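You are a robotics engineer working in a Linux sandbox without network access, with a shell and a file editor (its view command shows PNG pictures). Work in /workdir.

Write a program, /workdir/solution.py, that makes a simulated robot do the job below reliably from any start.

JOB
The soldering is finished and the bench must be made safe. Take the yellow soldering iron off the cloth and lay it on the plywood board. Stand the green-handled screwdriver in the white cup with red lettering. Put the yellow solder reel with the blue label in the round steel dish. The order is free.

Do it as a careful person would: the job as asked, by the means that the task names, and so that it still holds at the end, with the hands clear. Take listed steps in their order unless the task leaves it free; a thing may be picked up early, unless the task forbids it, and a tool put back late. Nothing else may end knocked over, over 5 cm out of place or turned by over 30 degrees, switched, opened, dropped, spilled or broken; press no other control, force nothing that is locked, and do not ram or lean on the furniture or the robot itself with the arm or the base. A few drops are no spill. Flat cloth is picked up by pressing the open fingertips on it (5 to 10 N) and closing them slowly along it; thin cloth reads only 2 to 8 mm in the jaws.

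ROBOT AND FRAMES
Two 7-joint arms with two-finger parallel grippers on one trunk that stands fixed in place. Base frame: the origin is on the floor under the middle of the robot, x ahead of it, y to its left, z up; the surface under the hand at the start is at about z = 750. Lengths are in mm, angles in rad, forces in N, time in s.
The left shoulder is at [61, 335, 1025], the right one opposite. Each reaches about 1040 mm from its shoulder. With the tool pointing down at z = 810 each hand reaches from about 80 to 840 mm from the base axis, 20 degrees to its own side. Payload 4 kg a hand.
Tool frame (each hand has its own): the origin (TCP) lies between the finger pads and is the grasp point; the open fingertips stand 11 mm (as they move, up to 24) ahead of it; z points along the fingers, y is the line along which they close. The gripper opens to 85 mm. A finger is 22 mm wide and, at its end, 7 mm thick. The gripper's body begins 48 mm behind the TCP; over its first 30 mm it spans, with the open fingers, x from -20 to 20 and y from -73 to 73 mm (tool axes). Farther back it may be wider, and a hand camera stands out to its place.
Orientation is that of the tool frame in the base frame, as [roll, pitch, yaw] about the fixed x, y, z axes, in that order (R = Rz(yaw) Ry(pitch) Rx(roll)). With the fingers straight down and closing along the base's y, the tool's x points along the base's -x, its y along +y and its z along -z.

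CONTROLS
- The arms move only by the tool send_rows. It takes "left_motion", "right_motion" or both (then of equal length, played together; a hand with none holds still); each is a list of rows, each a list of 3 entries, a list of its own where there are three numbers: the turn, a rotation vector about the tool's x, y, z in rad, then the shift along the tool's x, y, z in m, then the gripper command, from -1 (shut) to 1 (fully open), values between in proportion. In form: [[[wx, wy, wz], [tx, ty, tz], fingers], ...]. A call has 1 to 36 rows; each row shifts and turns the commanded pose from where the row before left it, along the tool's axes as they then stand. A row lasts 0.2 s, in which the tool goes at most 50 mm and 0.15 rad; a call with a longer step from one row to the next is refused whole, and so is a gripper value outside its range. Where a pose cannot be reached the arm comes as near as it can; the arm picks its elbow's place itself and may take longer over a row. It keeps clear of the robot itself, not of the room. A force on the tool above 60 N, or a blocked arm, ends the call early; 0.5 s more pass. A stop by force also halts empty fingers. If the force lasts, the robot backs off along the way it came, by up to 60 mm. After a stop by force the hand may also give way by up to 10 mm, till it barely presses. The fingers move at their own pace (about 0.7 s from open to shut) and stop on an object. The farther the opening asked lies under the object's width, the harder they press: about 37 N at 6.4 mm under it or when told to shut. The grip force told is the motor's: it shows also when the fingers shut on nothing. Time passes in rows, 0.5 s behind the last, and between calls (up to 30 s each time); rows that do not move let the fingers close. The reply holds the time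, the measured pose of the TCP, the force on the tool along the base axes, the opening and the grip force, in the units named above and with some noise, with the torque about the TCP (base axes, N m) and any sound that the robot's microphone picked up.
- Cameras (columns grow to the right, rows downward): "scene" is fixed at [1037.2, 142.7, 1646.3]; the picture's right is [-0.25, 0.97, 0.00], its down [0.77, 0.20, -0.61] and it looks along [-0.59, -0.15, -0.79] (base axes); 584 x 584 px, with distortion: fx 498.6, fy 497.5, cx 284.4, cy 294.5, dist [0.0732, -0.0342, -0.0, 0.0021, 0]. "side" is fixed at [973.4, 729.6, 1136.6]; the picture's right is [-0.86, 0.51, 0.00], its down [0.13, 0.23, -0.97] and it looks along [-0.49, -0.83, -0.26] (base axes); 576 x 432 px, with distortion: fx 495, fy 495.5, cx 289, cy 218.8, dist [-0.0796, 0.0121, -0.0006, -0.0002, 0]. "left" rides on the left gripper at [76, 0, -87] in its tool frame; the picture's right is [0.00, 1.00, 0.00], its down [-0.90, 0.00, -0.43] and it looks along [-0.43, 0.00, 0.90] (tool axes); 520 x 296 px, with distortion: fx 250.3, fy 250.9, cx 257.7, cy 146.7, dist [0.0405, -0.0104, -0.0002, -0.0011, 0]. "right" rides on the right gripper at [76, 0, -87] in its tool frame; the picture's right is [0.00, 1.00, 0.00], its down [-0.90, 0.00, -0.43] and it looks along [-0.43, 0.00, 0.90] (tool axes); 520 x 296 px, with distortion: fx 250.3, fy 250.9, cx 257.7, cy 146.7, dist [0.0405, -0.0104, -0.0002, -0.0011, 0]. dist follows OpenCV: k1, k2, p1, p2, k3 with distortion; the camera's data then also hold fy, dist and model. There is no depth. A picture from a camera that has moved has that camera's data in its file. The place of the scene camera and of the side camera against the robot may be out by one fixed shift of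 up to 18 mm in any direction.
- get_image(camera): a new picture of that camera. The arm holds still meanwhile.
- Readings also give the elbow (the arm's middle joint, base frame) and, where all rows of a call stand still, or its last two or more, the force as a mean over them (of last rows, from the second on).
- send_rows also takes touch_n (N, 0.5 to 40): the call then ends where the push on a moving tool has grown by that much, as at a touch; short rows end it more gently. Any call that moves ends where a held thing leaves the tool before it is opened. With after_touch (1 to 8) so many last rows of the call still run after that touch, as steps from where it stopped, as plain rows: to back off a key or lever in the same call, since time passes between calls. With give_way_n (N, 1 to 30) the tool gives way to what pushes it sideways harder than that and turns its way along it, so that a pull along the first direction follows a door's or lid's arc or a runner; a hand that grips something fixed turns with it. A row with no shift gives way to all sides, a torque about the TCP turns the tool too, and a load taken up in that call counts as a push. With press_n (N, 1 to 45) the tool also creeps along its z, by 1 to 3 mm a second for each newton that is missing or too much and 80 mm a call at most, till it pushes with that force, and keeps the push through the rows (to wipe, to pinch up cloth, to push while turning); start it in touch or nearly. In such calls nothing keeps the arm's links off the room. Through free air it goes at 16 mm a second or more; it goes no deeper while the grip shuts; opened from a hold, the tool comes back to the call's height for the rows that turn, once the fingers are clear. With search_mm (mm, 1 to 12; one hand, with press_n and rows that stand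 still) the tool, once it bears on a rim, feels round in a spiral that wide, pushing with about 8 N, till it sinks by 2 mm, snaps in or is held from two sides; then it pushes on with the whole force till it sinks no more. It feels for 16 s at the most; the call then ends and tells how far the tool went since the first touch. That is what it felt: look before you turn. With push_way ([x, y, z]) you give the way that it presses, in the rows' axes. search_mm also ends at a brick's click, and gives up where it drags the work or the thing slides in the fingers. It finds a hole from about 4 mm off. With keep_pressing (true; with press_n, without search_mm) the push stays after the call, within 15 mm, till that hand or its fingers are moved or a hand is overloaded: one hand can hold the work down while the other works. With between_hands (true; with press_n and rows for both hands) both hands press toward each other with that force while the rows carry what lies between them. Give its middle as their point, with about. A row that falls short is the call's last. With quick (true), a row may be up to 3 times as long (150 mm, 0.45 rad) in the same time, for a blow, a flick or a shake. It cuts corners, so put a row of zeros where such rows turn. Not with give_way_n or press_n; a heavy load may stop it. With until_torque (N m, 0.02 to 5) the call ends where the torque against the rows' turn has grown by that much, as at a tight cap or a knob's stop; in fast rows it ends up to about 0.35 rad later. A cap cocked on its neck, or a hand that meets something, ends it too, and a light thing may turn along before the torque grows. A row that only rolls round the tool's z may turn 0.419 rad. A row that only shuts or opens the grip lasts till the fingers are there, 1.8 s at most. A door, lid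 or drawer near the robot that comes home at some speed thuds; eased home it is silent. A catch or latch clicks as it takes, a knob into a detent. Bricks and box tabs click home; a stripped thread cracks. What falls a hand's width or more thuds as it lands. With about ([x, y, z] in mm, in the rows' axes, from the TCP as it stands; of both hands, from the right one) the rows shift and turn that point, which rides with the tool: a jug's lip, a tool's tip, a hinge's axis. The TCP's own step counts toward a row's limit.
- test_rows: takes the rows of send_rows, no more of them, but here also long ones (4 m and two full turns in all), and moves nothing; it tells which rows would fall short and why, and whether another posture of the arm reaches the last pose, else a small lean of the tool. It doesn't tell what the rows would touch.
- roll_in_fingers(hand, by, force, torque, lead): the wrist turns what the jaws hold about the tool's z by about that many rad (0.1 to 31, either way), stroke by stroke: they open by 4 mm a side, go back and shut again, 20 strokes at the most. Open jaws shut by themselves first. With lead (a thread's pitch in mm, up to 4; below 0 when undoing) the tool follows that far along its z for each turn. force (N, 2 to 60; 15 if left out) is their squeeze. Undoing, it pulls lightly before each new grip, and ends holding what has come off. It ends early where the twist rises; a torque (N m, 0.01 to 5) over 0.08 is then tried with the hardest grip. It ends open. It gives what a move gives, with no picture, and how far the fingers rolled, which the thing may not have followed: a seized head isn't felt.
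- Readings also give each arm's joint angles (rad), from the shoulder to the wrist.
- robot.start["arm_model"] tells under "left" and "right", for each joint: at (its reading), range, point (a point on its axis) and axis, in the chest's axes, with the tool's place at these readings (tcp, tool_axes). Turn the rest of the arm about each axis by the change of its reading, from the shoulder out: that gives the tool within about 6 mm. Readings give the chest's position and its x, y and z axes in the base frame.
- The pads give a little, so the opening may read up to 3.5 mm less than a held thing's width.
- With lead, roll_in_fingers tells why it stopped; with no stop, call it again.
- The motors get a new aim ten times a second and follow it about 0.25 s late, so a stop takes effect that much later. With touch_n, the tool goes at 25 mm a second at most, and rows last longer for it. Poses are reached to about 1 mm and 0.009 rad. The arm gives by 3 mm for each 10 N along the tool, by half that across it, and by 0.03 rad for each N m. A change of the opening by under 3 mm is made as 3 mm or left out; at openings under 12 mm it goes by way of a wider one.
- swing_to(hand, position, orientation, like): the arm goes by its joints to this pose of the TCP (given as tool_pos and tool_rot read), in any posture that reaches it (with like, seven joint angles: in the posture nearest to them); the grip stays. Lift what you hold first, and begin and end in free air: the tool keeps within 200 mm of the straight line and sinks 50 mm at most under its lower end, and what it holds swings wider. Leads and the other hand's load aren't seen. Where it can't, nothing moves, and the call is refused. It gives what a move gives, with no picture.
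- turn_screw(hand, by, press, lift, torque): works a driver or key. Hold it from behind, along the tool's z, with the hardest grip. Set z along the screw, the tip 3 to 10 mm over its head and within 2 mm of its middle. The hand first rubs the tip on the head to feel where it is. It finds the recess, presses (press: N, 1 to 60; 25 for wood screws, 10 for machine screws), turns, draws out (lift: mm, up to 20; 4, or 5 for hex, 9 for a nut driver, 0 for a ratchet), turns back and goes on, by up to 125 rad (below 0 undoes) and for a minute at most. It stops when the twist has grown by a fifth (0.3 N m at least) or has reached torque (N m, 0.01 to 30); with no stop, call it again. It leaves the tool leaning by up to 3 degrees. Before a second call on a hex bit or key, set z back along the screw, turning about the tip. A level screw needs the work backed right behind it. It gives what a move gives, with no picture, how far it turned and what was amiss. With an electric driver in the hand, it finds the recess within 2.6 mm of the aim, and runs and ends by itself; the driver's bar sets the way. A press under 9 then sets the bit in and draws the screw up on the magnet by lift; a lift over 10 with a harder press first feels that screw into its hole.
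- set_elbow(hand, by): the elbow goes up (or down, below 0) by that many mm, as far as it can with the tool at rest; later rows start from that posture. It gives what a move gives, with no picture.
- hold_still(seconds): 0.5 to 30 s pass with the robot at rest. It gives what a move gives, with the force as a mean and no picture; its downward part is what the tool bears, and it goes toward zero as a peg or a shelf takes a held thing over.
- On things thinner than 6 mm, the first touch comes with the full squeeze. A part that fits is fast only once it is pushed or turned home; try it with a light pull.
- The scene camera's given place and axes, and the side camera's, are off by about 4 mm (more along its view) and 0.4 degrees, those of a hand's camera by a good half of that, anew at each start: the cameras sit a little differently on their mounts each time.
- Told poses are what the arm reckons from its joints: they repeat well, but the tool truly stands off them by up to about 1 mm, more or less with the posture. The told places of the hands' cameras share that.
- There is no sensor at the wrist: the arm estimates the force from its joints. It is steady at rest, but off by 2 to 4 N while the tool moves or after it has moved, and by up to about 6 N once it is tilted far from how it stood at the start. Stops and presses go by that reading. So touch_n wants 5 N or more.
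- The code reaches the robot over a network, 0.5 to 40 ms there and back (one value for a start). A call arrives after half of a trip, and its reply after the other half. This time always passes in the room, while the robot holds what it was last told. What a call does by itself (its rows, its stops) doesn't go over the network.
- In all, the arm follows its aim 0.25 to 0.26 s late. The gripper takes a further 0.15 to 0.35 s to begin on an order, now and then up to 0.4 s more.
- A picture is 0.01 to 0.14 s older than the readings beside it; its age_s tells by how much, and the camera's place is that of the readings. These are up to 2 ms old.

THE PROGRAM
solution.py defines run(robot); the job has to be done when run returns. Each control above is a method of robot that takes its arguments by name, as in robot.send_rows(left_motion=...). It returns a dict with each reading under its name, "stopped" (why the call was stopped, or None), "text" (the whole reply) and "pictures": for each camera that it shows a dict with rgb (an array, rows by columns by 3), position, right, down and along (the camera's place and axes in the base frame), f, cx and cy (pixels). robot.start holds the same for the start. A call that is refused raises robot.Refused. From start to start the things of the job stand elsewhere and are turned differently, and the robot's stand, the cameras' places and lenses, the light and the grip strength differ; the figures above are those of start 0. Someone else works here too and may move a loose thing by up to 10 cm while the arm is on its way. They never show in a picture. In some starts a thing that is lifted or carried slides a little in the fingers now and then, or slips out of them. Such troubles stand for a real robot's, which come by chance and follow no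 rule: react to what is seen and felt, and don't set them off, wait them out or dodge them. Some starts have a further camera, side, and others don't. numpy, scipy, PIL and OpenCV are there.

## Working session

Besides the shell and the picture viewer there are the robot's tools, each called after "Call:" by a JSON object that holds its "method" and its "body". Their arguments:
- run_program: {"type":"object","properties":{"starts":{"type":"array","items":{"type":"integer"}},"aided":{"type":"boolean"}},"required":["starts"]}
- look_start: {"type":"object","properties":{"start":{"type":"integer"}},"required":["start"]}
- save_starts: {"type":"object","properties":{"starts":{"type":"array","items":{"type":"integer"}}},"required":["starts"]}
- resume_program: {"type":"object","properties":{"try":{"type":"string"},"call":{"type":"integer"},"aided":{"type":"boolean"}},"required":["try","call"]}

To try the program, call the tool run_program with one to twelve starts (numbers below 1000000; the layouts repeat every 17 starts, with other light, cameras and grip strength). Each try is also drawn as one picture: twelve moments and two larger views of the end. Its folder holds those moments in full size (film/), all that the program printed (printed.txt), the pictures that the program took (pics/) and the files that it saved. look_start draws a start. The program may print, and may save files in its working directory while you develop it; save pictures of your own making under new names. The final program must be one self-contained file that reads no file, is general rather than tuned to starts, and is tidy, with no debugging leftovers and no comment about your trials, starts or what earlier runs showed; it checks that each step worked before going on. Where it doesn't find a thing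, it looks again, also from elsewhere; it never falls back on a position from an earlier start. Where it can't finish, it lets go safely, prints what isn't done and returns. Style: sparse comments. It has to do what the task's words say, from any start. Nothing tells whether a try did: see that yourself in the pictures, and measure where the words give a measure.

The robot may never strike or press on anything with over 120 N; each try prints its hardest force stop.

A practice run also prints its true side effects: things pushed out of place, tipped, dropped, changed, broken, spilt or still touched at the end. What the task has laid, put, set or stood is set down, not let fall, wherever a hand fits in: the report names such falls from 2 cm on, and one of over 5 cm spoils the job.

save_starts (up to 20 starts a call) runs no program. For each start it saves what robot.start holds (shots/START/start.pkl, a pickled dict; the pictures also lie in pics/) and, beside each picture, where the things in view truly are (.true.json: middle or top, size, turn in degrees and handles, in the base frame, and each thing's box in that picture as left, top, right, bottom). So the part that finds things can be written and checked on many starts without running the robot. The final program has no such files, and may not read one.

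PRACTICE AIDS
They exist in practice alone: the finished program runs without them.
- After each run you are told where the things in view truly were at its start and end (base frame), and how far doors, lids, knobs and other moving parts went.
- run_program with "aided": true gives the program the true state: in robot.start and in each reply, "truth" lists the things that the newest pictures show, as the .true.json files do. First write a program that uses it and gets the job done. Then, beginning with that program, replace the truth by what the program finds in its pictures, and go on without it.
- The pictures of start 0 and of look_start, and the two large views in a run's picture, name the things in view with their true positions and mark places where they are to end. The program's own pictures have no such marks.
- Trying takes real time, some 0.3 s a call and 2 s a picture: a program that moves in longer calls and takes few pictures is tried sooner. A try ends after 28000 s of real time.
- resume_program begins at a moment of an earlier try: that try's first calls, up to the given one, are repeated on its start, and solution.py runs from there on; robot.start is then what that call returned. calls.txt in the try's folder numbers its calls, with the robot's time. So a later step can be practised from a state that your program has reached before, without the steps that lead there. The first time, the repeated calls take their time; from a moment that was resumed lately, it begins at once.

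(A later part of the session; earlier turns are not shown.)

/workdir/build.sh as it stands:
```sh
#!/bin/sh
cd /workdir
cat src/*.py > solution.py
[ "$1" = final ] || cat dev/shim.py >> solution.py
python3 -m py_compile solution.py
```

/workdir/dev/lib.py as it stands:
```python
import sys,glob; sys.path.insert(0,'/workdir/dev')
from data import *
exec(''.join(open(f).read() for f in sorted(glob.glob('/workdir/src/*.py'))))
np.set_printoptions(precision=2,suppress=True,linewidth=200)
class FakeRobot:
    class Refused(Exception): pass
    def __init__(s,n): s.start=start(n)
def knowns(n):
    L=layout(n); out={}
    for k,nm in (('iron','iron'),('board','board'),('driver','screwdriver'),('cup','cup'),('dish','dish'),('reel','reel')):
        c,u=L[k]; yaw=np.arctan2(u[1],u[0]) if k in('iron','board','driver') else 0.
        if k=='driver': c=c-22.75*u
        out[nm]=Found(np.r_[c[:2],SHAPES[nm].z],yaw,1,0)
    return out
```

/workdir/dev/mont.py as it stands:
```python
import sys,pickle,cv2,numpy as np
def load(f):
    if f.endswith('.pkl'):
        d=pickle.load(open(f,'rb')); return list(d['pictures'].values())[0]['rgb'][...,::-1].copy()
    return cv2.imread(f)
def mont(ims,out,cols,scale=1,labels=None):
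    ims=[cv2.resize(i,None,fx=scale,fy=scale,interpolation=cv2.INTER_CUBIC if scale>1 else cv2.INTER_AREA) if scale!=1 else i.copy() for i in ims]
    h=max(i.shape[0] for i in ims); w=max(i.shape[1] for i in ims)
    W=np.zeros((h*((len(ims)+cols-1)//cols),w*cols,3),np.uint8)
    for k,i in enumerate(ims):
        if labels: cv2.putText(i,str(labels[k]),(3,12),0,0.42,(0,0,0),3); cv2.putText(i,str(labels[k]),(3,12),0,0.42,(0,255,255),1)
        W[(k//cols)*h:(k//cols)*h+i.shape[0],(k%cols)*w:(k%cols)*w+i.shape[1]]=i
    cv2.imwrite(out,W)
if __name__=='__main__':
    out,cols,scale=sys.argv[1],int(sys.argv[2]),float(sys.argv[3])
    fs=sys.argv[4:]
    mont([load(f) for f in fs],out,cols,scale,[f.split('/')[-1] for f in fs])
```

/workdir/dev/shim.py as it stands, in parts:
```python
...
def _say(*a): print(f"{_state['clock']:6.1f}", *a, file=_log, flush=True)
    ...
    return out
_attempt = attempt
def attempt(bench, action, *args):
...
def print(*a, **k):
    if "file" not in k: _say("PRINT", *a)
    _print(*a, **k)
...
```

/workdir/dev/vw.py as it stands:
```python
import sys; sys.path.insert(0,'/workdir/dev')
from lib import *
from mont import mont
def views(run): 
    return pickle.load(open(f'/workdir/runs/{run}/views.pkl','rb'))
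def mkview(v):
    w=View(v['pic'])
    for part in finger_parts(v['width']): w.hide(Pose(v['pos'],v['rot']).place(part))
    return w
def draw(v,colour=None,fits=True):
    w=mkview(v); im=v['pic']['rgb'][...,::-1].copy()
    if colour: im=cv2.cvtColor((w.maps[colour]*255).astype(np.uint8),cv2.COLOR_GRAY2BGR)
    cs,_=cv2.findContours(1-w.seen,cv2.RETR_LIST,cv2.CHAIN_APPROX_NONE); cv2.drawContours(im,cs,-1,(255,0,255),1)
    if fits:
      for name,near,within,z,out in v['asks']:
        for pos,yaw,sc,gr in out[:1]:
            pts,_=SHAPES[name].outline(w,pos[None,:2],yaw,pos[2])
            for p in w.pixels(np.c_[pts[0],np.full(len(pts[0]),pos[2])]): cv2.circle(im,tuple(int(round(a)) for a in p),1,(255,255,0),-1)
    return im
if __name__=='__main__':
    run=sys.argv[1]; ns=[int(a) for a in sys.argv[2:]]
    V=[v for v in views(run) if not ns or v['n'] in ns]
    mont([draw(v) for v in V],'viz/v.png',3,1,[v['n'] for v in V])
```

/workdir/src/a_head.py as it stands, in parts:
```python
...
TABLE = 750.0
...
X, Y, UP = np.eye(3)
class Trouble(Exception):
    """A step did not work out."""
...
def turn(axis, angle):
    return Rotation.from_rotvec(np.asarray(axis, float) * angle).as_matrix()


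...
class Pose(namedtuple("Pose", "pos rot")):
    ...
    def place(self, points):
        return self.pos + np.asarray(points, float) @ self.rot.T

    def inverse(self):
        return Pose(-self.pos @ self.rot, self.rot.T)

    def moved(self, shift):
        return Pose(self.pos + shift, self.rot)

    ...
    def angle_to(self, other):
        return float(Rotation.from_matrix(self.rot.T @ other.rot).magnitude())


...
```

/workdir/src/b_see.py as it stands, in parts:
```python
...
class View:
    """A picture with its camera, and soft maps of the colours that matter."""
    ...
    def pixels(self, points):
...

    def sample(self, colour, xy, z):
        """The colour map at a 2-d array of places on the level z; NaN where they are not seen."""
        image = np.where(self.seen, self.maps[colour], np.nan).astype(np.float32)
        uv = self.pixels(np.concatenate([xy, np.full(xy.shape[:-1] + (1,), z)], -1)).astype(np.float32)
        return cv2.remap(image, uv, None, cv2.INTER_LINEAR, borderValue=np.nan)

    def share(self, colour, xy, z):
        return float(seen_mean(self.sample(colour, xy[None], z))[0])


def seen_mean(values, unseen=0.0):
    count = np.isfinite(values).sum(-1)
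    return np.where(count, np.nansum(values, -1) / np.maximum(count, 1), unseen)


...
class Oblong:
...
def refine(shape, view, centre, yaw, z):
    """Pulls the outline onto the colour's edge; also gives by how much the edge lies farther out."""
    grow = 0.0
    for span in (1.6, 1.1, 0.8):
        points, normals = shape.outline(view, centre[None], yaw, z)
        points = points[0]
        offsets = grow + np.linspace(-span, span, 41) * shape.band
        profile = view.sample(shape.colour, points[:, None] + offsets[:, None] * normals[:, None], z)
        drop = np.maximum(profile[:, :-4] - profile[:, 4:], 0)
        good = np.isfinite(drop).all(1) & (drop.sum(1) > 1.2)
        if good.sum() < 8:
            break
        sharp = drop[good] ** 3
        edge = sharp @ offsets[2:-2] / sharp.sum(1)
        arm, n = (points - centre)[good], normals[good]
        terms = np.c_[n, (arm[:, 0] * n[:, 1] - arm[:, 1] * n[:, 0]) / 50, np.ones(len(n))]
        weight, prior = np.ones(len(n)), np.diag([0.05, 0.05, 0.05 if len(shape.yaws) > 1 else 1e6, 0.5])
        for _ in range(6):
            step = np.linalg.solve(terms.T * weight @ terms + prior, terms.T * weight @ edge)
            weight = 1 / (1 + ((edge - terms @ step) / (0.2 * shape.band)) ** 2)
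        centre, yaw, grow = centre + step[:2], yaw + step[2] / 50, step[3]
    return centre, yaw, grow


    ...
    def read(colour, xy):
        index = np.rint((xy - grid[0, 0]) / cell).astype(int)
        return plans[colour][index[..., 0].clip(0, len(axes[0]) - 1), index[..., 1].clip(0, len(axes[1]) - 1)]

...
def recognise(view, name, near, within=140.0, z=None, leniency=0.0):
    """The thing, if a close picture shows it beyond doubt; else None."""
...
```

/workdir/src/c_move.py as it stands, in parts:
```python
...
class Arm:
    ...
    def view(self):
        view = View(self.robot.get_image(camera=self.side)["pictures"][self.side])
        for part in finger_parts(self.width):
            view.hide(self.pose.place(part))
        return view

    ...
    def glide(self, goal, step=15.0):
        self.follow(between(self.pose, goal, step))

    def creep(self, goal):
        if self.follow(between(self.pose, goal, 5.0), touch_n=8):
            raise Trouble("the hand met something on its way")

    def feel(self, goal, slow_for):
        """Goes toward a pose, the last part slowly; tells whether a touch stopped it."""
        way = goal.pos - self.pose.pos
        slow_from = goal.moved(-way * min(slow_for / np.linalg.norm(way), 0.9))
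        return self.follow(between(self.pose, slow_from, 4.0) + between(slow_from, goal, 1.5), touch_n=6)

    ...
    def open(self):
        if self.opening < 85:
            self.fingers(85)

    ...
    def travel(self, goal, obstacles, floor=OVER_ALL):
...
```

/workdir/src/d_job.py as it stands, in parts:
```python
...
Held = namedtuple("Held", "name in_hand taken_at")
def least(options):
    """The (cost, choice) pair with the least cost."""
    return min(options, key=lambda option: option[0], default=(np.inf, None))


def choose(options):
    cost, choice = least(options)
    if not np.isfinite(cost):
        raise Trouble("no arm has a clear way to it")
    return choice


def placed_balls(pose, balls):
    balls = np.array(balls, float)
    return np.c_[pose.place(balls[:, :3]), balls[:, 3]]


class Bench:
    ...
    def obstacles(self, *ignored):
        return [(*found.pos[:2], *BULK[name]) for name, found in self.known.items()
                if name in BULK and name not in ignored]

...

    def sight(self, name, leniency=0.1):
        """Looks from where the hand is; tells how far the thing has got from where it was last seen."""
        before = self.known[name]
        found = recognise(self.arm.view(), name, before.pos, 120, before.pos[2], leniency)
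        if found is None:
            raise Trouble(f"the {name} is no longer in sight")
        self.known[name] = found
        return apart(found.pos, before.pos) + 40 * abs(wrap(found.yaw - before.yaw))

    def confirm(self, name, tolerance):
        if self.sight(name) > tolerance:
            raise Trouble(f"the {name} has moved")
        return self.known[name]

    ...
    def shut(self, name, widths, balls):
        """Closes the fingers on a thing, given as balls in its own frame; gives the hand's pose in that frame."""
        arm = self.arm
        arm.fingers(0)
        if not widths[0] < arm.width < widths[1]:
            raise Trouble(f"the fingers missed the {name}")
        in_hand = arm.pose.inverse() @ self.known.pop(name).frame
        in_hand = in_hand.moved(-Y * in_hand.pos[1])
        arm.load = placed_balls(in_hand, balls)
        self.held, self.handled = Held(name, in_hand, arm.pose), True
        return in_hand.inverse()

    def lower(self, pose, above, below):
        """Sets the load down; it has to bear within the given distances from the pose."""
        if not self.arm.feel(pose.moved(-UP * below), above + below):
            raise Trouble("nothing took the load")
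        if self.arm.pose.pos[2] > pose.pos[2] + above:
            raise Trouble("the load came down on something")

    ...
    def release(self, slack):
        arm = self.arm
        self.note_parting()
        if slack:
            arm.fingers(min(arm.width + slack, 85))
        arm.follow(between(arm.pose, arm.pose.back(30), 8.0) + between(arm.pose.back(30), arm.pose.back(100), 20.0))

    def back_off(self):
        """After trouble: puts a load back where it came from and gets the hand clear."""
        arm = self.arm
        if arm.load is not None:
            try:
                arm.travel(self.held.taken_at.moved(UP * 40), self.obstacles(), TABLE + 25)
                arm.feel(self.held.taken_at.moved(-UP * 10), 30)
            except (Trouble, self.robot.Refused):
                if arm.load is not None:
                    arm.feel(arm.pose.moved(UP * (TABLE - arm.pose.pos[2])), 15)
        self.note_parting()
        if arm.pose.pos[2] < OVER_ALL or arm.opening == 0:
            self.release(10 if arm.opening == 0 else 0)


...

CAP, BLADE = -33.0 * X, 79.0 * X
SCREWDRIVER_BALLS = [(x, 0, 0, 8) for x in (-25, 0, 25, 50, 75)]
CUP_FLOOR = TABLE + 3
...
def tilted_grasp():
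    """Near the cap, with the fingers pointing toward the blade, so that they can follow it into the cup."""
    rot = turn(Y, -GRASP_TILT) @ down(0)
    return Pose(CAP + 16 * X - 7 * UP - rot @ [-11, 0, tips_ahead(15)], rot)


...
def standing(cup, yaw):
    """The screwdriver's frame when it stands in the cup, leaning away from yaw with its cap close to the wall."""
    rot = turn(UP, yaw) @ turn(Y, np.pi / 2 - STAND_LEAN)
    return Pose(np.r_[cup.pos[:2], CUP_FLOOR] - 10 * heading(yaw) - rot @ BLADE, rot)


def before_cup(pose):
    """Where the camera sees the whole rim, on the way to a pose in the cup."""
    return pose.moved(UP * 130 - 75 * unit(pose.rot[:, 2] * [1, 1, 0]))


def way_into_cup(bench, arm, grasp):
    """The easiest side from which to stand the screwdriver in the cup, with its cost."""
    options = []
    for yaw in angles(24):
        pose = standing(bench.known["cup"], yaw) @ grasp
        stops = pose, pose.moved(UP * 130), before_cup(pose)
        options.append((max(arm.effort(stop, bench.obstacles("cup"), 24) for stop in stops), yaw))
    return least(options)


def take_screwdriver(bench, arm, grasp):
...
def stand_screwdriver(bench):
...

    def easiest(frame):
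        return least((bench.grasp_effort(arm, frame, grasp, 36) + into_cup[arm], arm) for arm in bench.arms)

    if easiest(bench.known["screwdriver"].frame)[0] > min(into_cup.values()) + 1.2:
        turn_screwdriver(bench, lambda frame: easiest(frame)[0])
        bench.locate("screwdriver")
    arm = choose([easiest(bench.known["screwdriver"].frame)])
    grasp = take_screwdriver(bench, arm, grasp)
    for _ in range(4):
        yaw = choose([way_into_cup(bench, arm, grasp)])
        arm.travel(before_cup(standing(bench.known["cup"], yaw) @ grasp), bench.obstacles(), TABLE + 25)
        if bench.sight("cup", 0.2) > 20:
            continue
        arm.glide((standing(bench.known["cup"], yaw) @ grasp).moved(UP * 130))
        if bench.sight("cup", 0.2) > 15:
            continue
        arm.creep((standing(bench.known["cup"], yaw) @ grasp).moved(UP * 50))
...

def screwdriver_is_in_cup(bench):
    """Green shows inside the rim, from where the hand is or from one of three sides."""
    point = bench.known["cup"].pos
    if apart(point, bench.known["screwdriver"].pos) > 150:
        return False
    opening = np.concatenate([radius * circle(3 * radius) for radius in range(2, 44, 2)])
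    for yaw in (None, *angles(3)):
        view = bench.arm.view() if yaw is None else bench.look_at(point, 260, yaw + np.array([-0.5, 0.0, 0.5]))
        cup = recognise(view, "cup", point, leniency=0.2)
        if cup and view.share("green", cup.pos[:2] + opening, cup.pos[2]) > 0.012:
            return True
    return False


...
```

View /workdir/viz/prof.png

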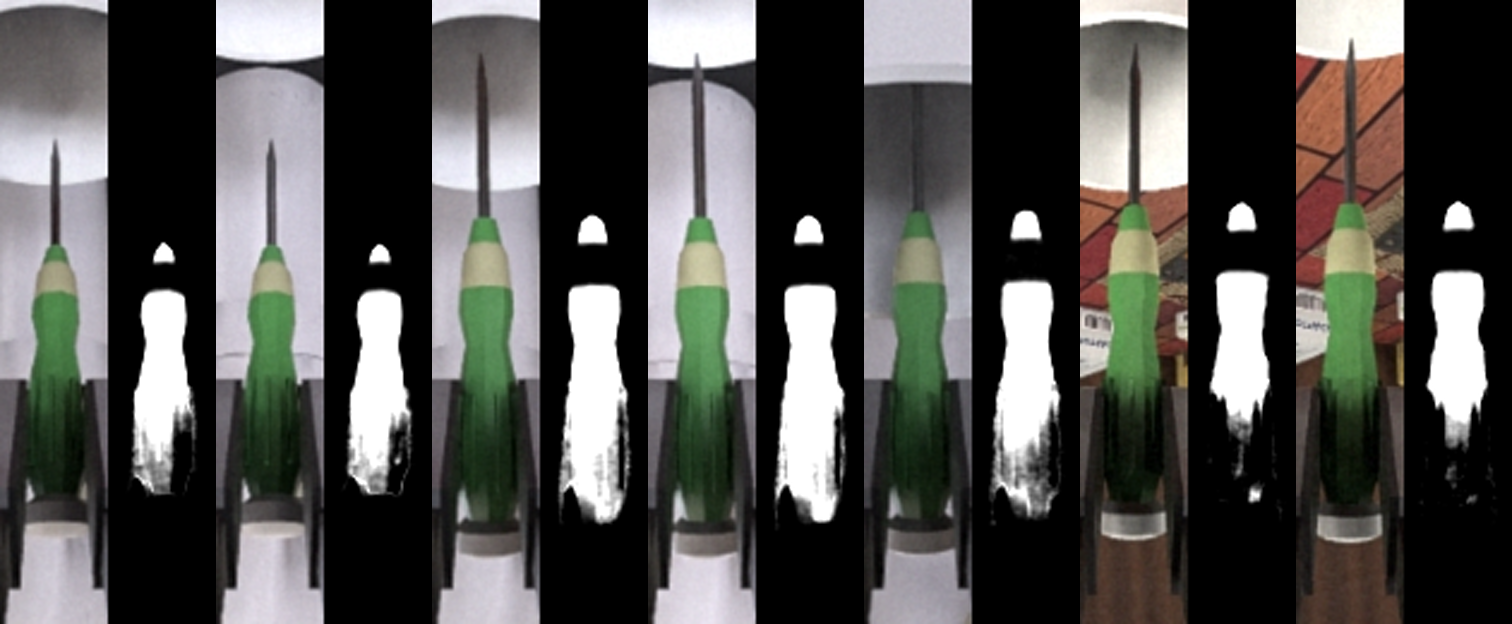

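```bash
cd /workdir && cat > dev/inhand.py <<'E'
import sys; sys.path.insert(0,'/workdir/dev')
from vw import *
np.set_printoptions(precision=1,suppress=True)
PROFILE = ((13, 22, 25, 35, 41), (5.4, 6.2, 6, 4.5, 2.8))
def hang(view, hand, in_hand, mode):
    rad=lambda s: np.interp(s,*PROFILE)
    probes=[(s+d,0,rad(s),sign*np.sign(d)) for s,sign in ((25,-1),(35,1),(41,-1)) for d in (-2.5,-1.5,-0.5,0.5,1.5,2.5)]
    if mode&1: probes+=[(s,side*(rad(s)+d-0.3),0,-np.sign(d)*0.5) for s in (9,13,17,21,23) for side in (1,-1) for d in (-0.8,0.8)]
    probes=np.array(probes)
    pinch=np.array([-13.,0,0])
    best=[]
    shifts=np.array([(x,y,0) for x in np.arange(-10,20.1,0.5) for y in np.arange(-1.5,1.6,0.5)])
    for pivot in np.radians(np.arange(-20,61,1)):
        R=turn(Y,pivot)
        local=(probes[:,:3]+shifts[:,None]-pinch)@R.T+pinch
        P=(hand@in_hand).place(local)
        g=cv2.remap(view.maps['green'],view.pixels(P).astype(np.float32),None,cv2.INTER_LINEAR)
        sc=g@probes[:,3]/np.maximum(probes[:,3],0).sum()-0.002*np.abs(shifts[:,0])
        j=sc.argmax(); best.append((sc[j],pivot,shifts[j],in_hand@Pose(R@(shifts[j]-pinch)+pinch,R)))
    return max(best,key=lambda b:b[0])
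if __name__=='__main__':
 for mode in (0,1):
  for run in sys.argv[1:]:
    for v in views(run):
        if 10<v['width']<17 and v['pos'][2]>790:
            w=View(v['pic']); hand=Pose(v['pos'],v['rot'])
            sc,pv,sh,ih=hang(w,hand,tilted_grasp().inverse(),mode)
            t=[t for t in v['truth'] or [] if t['name']=='green screwdriver']
            F=hand@ih
            print(run,v['n'],f'{sc:.2f} piv {np.degrees(pv):.0f}',sh,'centre in tool',ih.place(23*X),'|',t and hand.inverse().place(t[0]['centre']))
E
python3 dev/inhand.py 010_start0 010_start3
```

```text
010_start0 109 0.92 piv 2 [ 0.5 -1.5  0. ] centre in tool [26.9  1.5 39.9] | [28.9  0.3 39.2]
010_start0 111 0.94 piv 3 [ 1.  -1.5  0. ] centre in tool [27.   1.5 40.7] | [29.4  0.8 38. ]
010_start0 113 0.91 piv 2 [1.  1.5 0. ] centre in tool [27.3 -1.5 40.2] | [29.8 -0.1 38.2]
010_start3 128 0.86 piv 25 [-2.  -1.5  0. ] centre in tool [15.5  1.5 48.4] | [14.2  0.5 52.5]
010_start3 130 0.86 piv 25 [-2. -1.  0.] centre in tool [15.5  1.  48.4] | [14.5  0.4 53.2]
010_start3 204 0.93 piv 6 [-3.5 -1.5  0. ] centre in tool [22.3  1.5 39.7] | [23.4 -0.5 37.2]
010_start3 206 0.93 piv 4 [-3.5 -1.5  0. ] centre in tool [22.9  1.5 38.7] | [23.7  0.  37.5]
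010_start3 208 0.90 piv 3 [-3.   1.5  0. ] centre in tool [23.6 -1.5 38.5] | [25.5  0.4 36.4]
010_start0 109 0.89 piv 0 [ 0.5 -0.5  0. ] centre in tool [27.6  0.5 38.8] | [28.9  0.3 39.2]
010_start0 111 0.91 piv 1 [ 1.  -0.5  0. ] centre in tool [27.7  0.5 39.6] | [29.4  0.8 38. ]
010_start0 113 0.91 piv -1 [1. 0. 0.] centre in tool [28.3  0.  38.5] | [29.8 -0.1 38.2]
010_start3 128 0.83 piv 24 [-2.5 -0.5  0. ] centre in tool [15.7  0.5 47.7] | [14.2  0.5 52.5]
010_start3 130 0.86 piv 25 [-2.  -0.5  0. ] centre in tool [15.5  0.5 48.4] | [14.5  0.4 53.2]
010_start3 204 0.92 piv 3 [-3.5  0.   0. ] centre in tool [23.2  0.  38.3] | [23.4 -0.5 37.2]
010_start3 206 0.92 piv 1 [-3.5  0.   0. ] centre in tool [23.8  0.  37.3] | [23.7  0.  37.5]
010_start3 208 0.91 piv 0 [-3. -1.  0.] centre in tool [24.5  1.  37.1] | [25.5  0.4 36.4]
```

```bash
cd /workdir && python3 - <<'E'
import re
p='src/d_job.py'; s=open(p).read()
s=s.replace('''    def sight(self, name, leniency=0.1):
        """Looks from where the hand is; tells how far the thing has got from where it was last seen."""
        before = self.known[name]
        found = recognise(self.arm.view(), name, before.pos, 120, before.pos[2], leniency)
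''','''    def sight(self, view, name, leniency=0.1):
        """Finds a thing again in a picture; tells how far it has got from where it was last seen."""
        before = self.known[name]
        found = recognise(view, name, before.pos, 120, before.pos[2], leniency)
''')
s=s.replace('if self.sight(name) > tolerance:','if self.sight(self.arm.view(), name) > tolerance:')
s=s.replace('''        in_hand = in_hand.moved(-Y * in_hand.pos[1])
        arm.load = placed_balls(in_hand, balls)
        self.held, self.handled = Held(name, in_hand, arm.pose), True
        return in_hand.inverse()
''','''        self.hold(Held(name, in_hand.moved(-Y * in_hand.pos[1]), arm.pose), balls)
        return self.held.in_hand.inverse()

    def hold(self, held, balls):
        self.held, self.handled = held, True
        self.arm.load = placed_balls(held.in_hand, balls)
''')
s=s.replace('''                arm.travel(self.held.taken_at.moved(UP * 40), self.obstacles(), TABLE + 25)
                arm.feel(self.held.taken_at.moved(-UP * 10), 30)
''','''                arm.travel(self.held.taken_at.moved(UP * 80), self.obstacles(), TABLE + 25)
                arm.feel(self.held.taken_at.moved(-UP * 10), 30)
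''')
s=s.replace('''def way_into_cup(''','''def screwdriver_in_hand(view, hand, as_taken):
    """Where the held screwdriver is now: it can droop about the pads and slide along its axis."""
    probes = np.array([(x + step, 0, radius, sign * np.sign(step)) for x, radius, sign in COLLAR_EDGES
                       for step in np.arange(-2.5, 3)])
    slides = np.arange(-10, 20, 0.5)
    fits = []
    for droop in np.radians(np.arange(-12, 50)):
        pivoted = as_taken @ Pose(PINCH, turn(Y, droop)) @ Pose(-PINCH, np.eye(3))
        green = view.colour_at("green", (hand @ pivoted).place(probes[:, :3] + slides[:, None, None] * X))
        misfit = 1 - 2 * seen_mean(green * probes[:, 3]) + 0.002 * np.abs(slides)
        fits.append((misfit.min(), pivoted @ Pose(slides[misfit.argmin()] * X, np.eye(3))))
    misfit, in_hand = least(fits)
    if misfit > 0.45:
        raise Trouble("the screwdriver has turned too far in the fingers")
    return in_hand


def way_into_cup(''')
s=s.replace('''CAP, BLADE = -33.0 * X, 79.0 * X
''','''CAP, PINCH, BLADE = -33.0 * X, -13.0 * X, 79.0 * X
COLLAR_EDGES = [(25, 6.0, -1), (35, 4.5, 1), (41, 2.8, -1)]
''')
old=s[s.index('    grasp = take_screwdriver(bench, arm, grasp)\n    for _ in range(4):'):s.index('def screwdriver_is_in_cup')]
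new='''    as_taken = take_screwdriver(bench, arm, grasp).inverse()

    def in_cup():
        return standing(bench.known["cup"], yaw) @ bench.held.in_hand.inverse()

    def still_lined_up():
        view, before = arm.view(), in_cup()
        bench.hold(bench.held._replace(in_hand=screwdriver_in_hand(view, arm.pose, as_taken)), SCREWDRIVER_BALLS)
        return bench.sight(view, "cup", 0.2) < 18 and before.angle_to(in_cup()) < 0.2

    for _ in range(5):
        yaw = choose([way_into_cup(bench, arm, bench.held.in_hand.inverse())])
        arm.travel(before_cup(in_cup()), bench.obstacles(), TABLE + 25)
        if not still_lined_up():
            continue
        arm.glide(in_cup().moved(UP * 130))
        if not still_lined_up():
            continue
        arm.creep(in_cup().moved(UP * 60))
        if not still_lined_up():
            continue
        arm.creep(in_cup().moved(UP * 30))
        bench.lower(in_cup(), 14, 12)
        bench.release(7)
        return
    raise Trouble("the screwdriver could not be lined up with the cup")


'''
s=s.replace(old,new)
s=s.replace('for _ in range(6):\n            bench.handled','for _ in range(10):\n            bench.handled')
open(p,'w').write(s)
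p='src/b_see.py'; s=open(p).read()
old=s[s.index('    def sample(self'):s.index('    def share(')]
new='''    def colour_at(self, colour, points):
        """The colour map at a 2-d array of points; NaN where they are not seen."""
        image = np.where(self.seen, self.maps[colour], np.nan).astype(np.float32)
        return cv2.remap(image, self.pixels(points).astype(np.float32), None, cv2.INTER_LINEAR, borderValue=np.nan)

    def sample(self, colour, xy, z):
        return self.colour_at(colour, np.concatenate([xy, np.full(xy.shape[:-1] + (1,), z)], -1))

'''
s=s.replace(old,new); open(p,'w').write(s)
p='dev/shim.py'; s=open(p).read()
s=s.replace('''_attempt = attempt''','''_sih = screwdriver_in_hand
def screwdriver_in_hand(view, hand, as_taken):
    out = _sih(view, hand, as_taken)
    tr = [t for t in _state["pic"][3] or [] if t["name"] == "green screwdriver"]
    _say("   inhand", view.tag, f"droop {np.degrees(as_taken.angle_to(out)):.0f}", out.place(23 * X), tr and hand.inverse().place(tr[0]["centre"]))
    return out
_attempt = attempt''')
open(p,'w').write(s)
E
./build.sh && python3 - <<'E'
import sys; sys.path.insert(0,'/workdir/dev')
from vw import *
import time
np.set_printoptions(precision=1,suppress=True)
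for run in ('010_start0','010_start3'):
    for v in views(run):
        if 10<v['width']<17 and v['pos'][2]>790:
            hand=Pose(v['pos'],v['rot']); t0=time.time()
            ih=screwdriver_in_hand(mkview(v),hand,tilted_grasp().inverse())
            print(v['n'],ih.place(23*X),np.degrees(ih.angle_to(tilted_grasp().inverse())),time.time()-t0)
E
```

```text
109 [27.6  0.  38.8] 0.0 0.0687708854675293
111 [27.7  0.  39.6] 0.9999999999999987 0.0787191390991211
113 [28.3  0.  38.5] 0.9999999999999978 0.06363725662231445
128 [15.7  0.  47.7] 24.000000000000004 0.06558966636657715
130 [15.7  0.  47.7] 24.000000000000004 0.062166452407836914
204 [23.7  0.  36.6] 0.0 0.06191706657409668
206 [23.8  0.  37.3] 0.9999999999999987 0.09247088432312012
208 [24.5  0.  37.1] 0.0 0.06356978416442871
```

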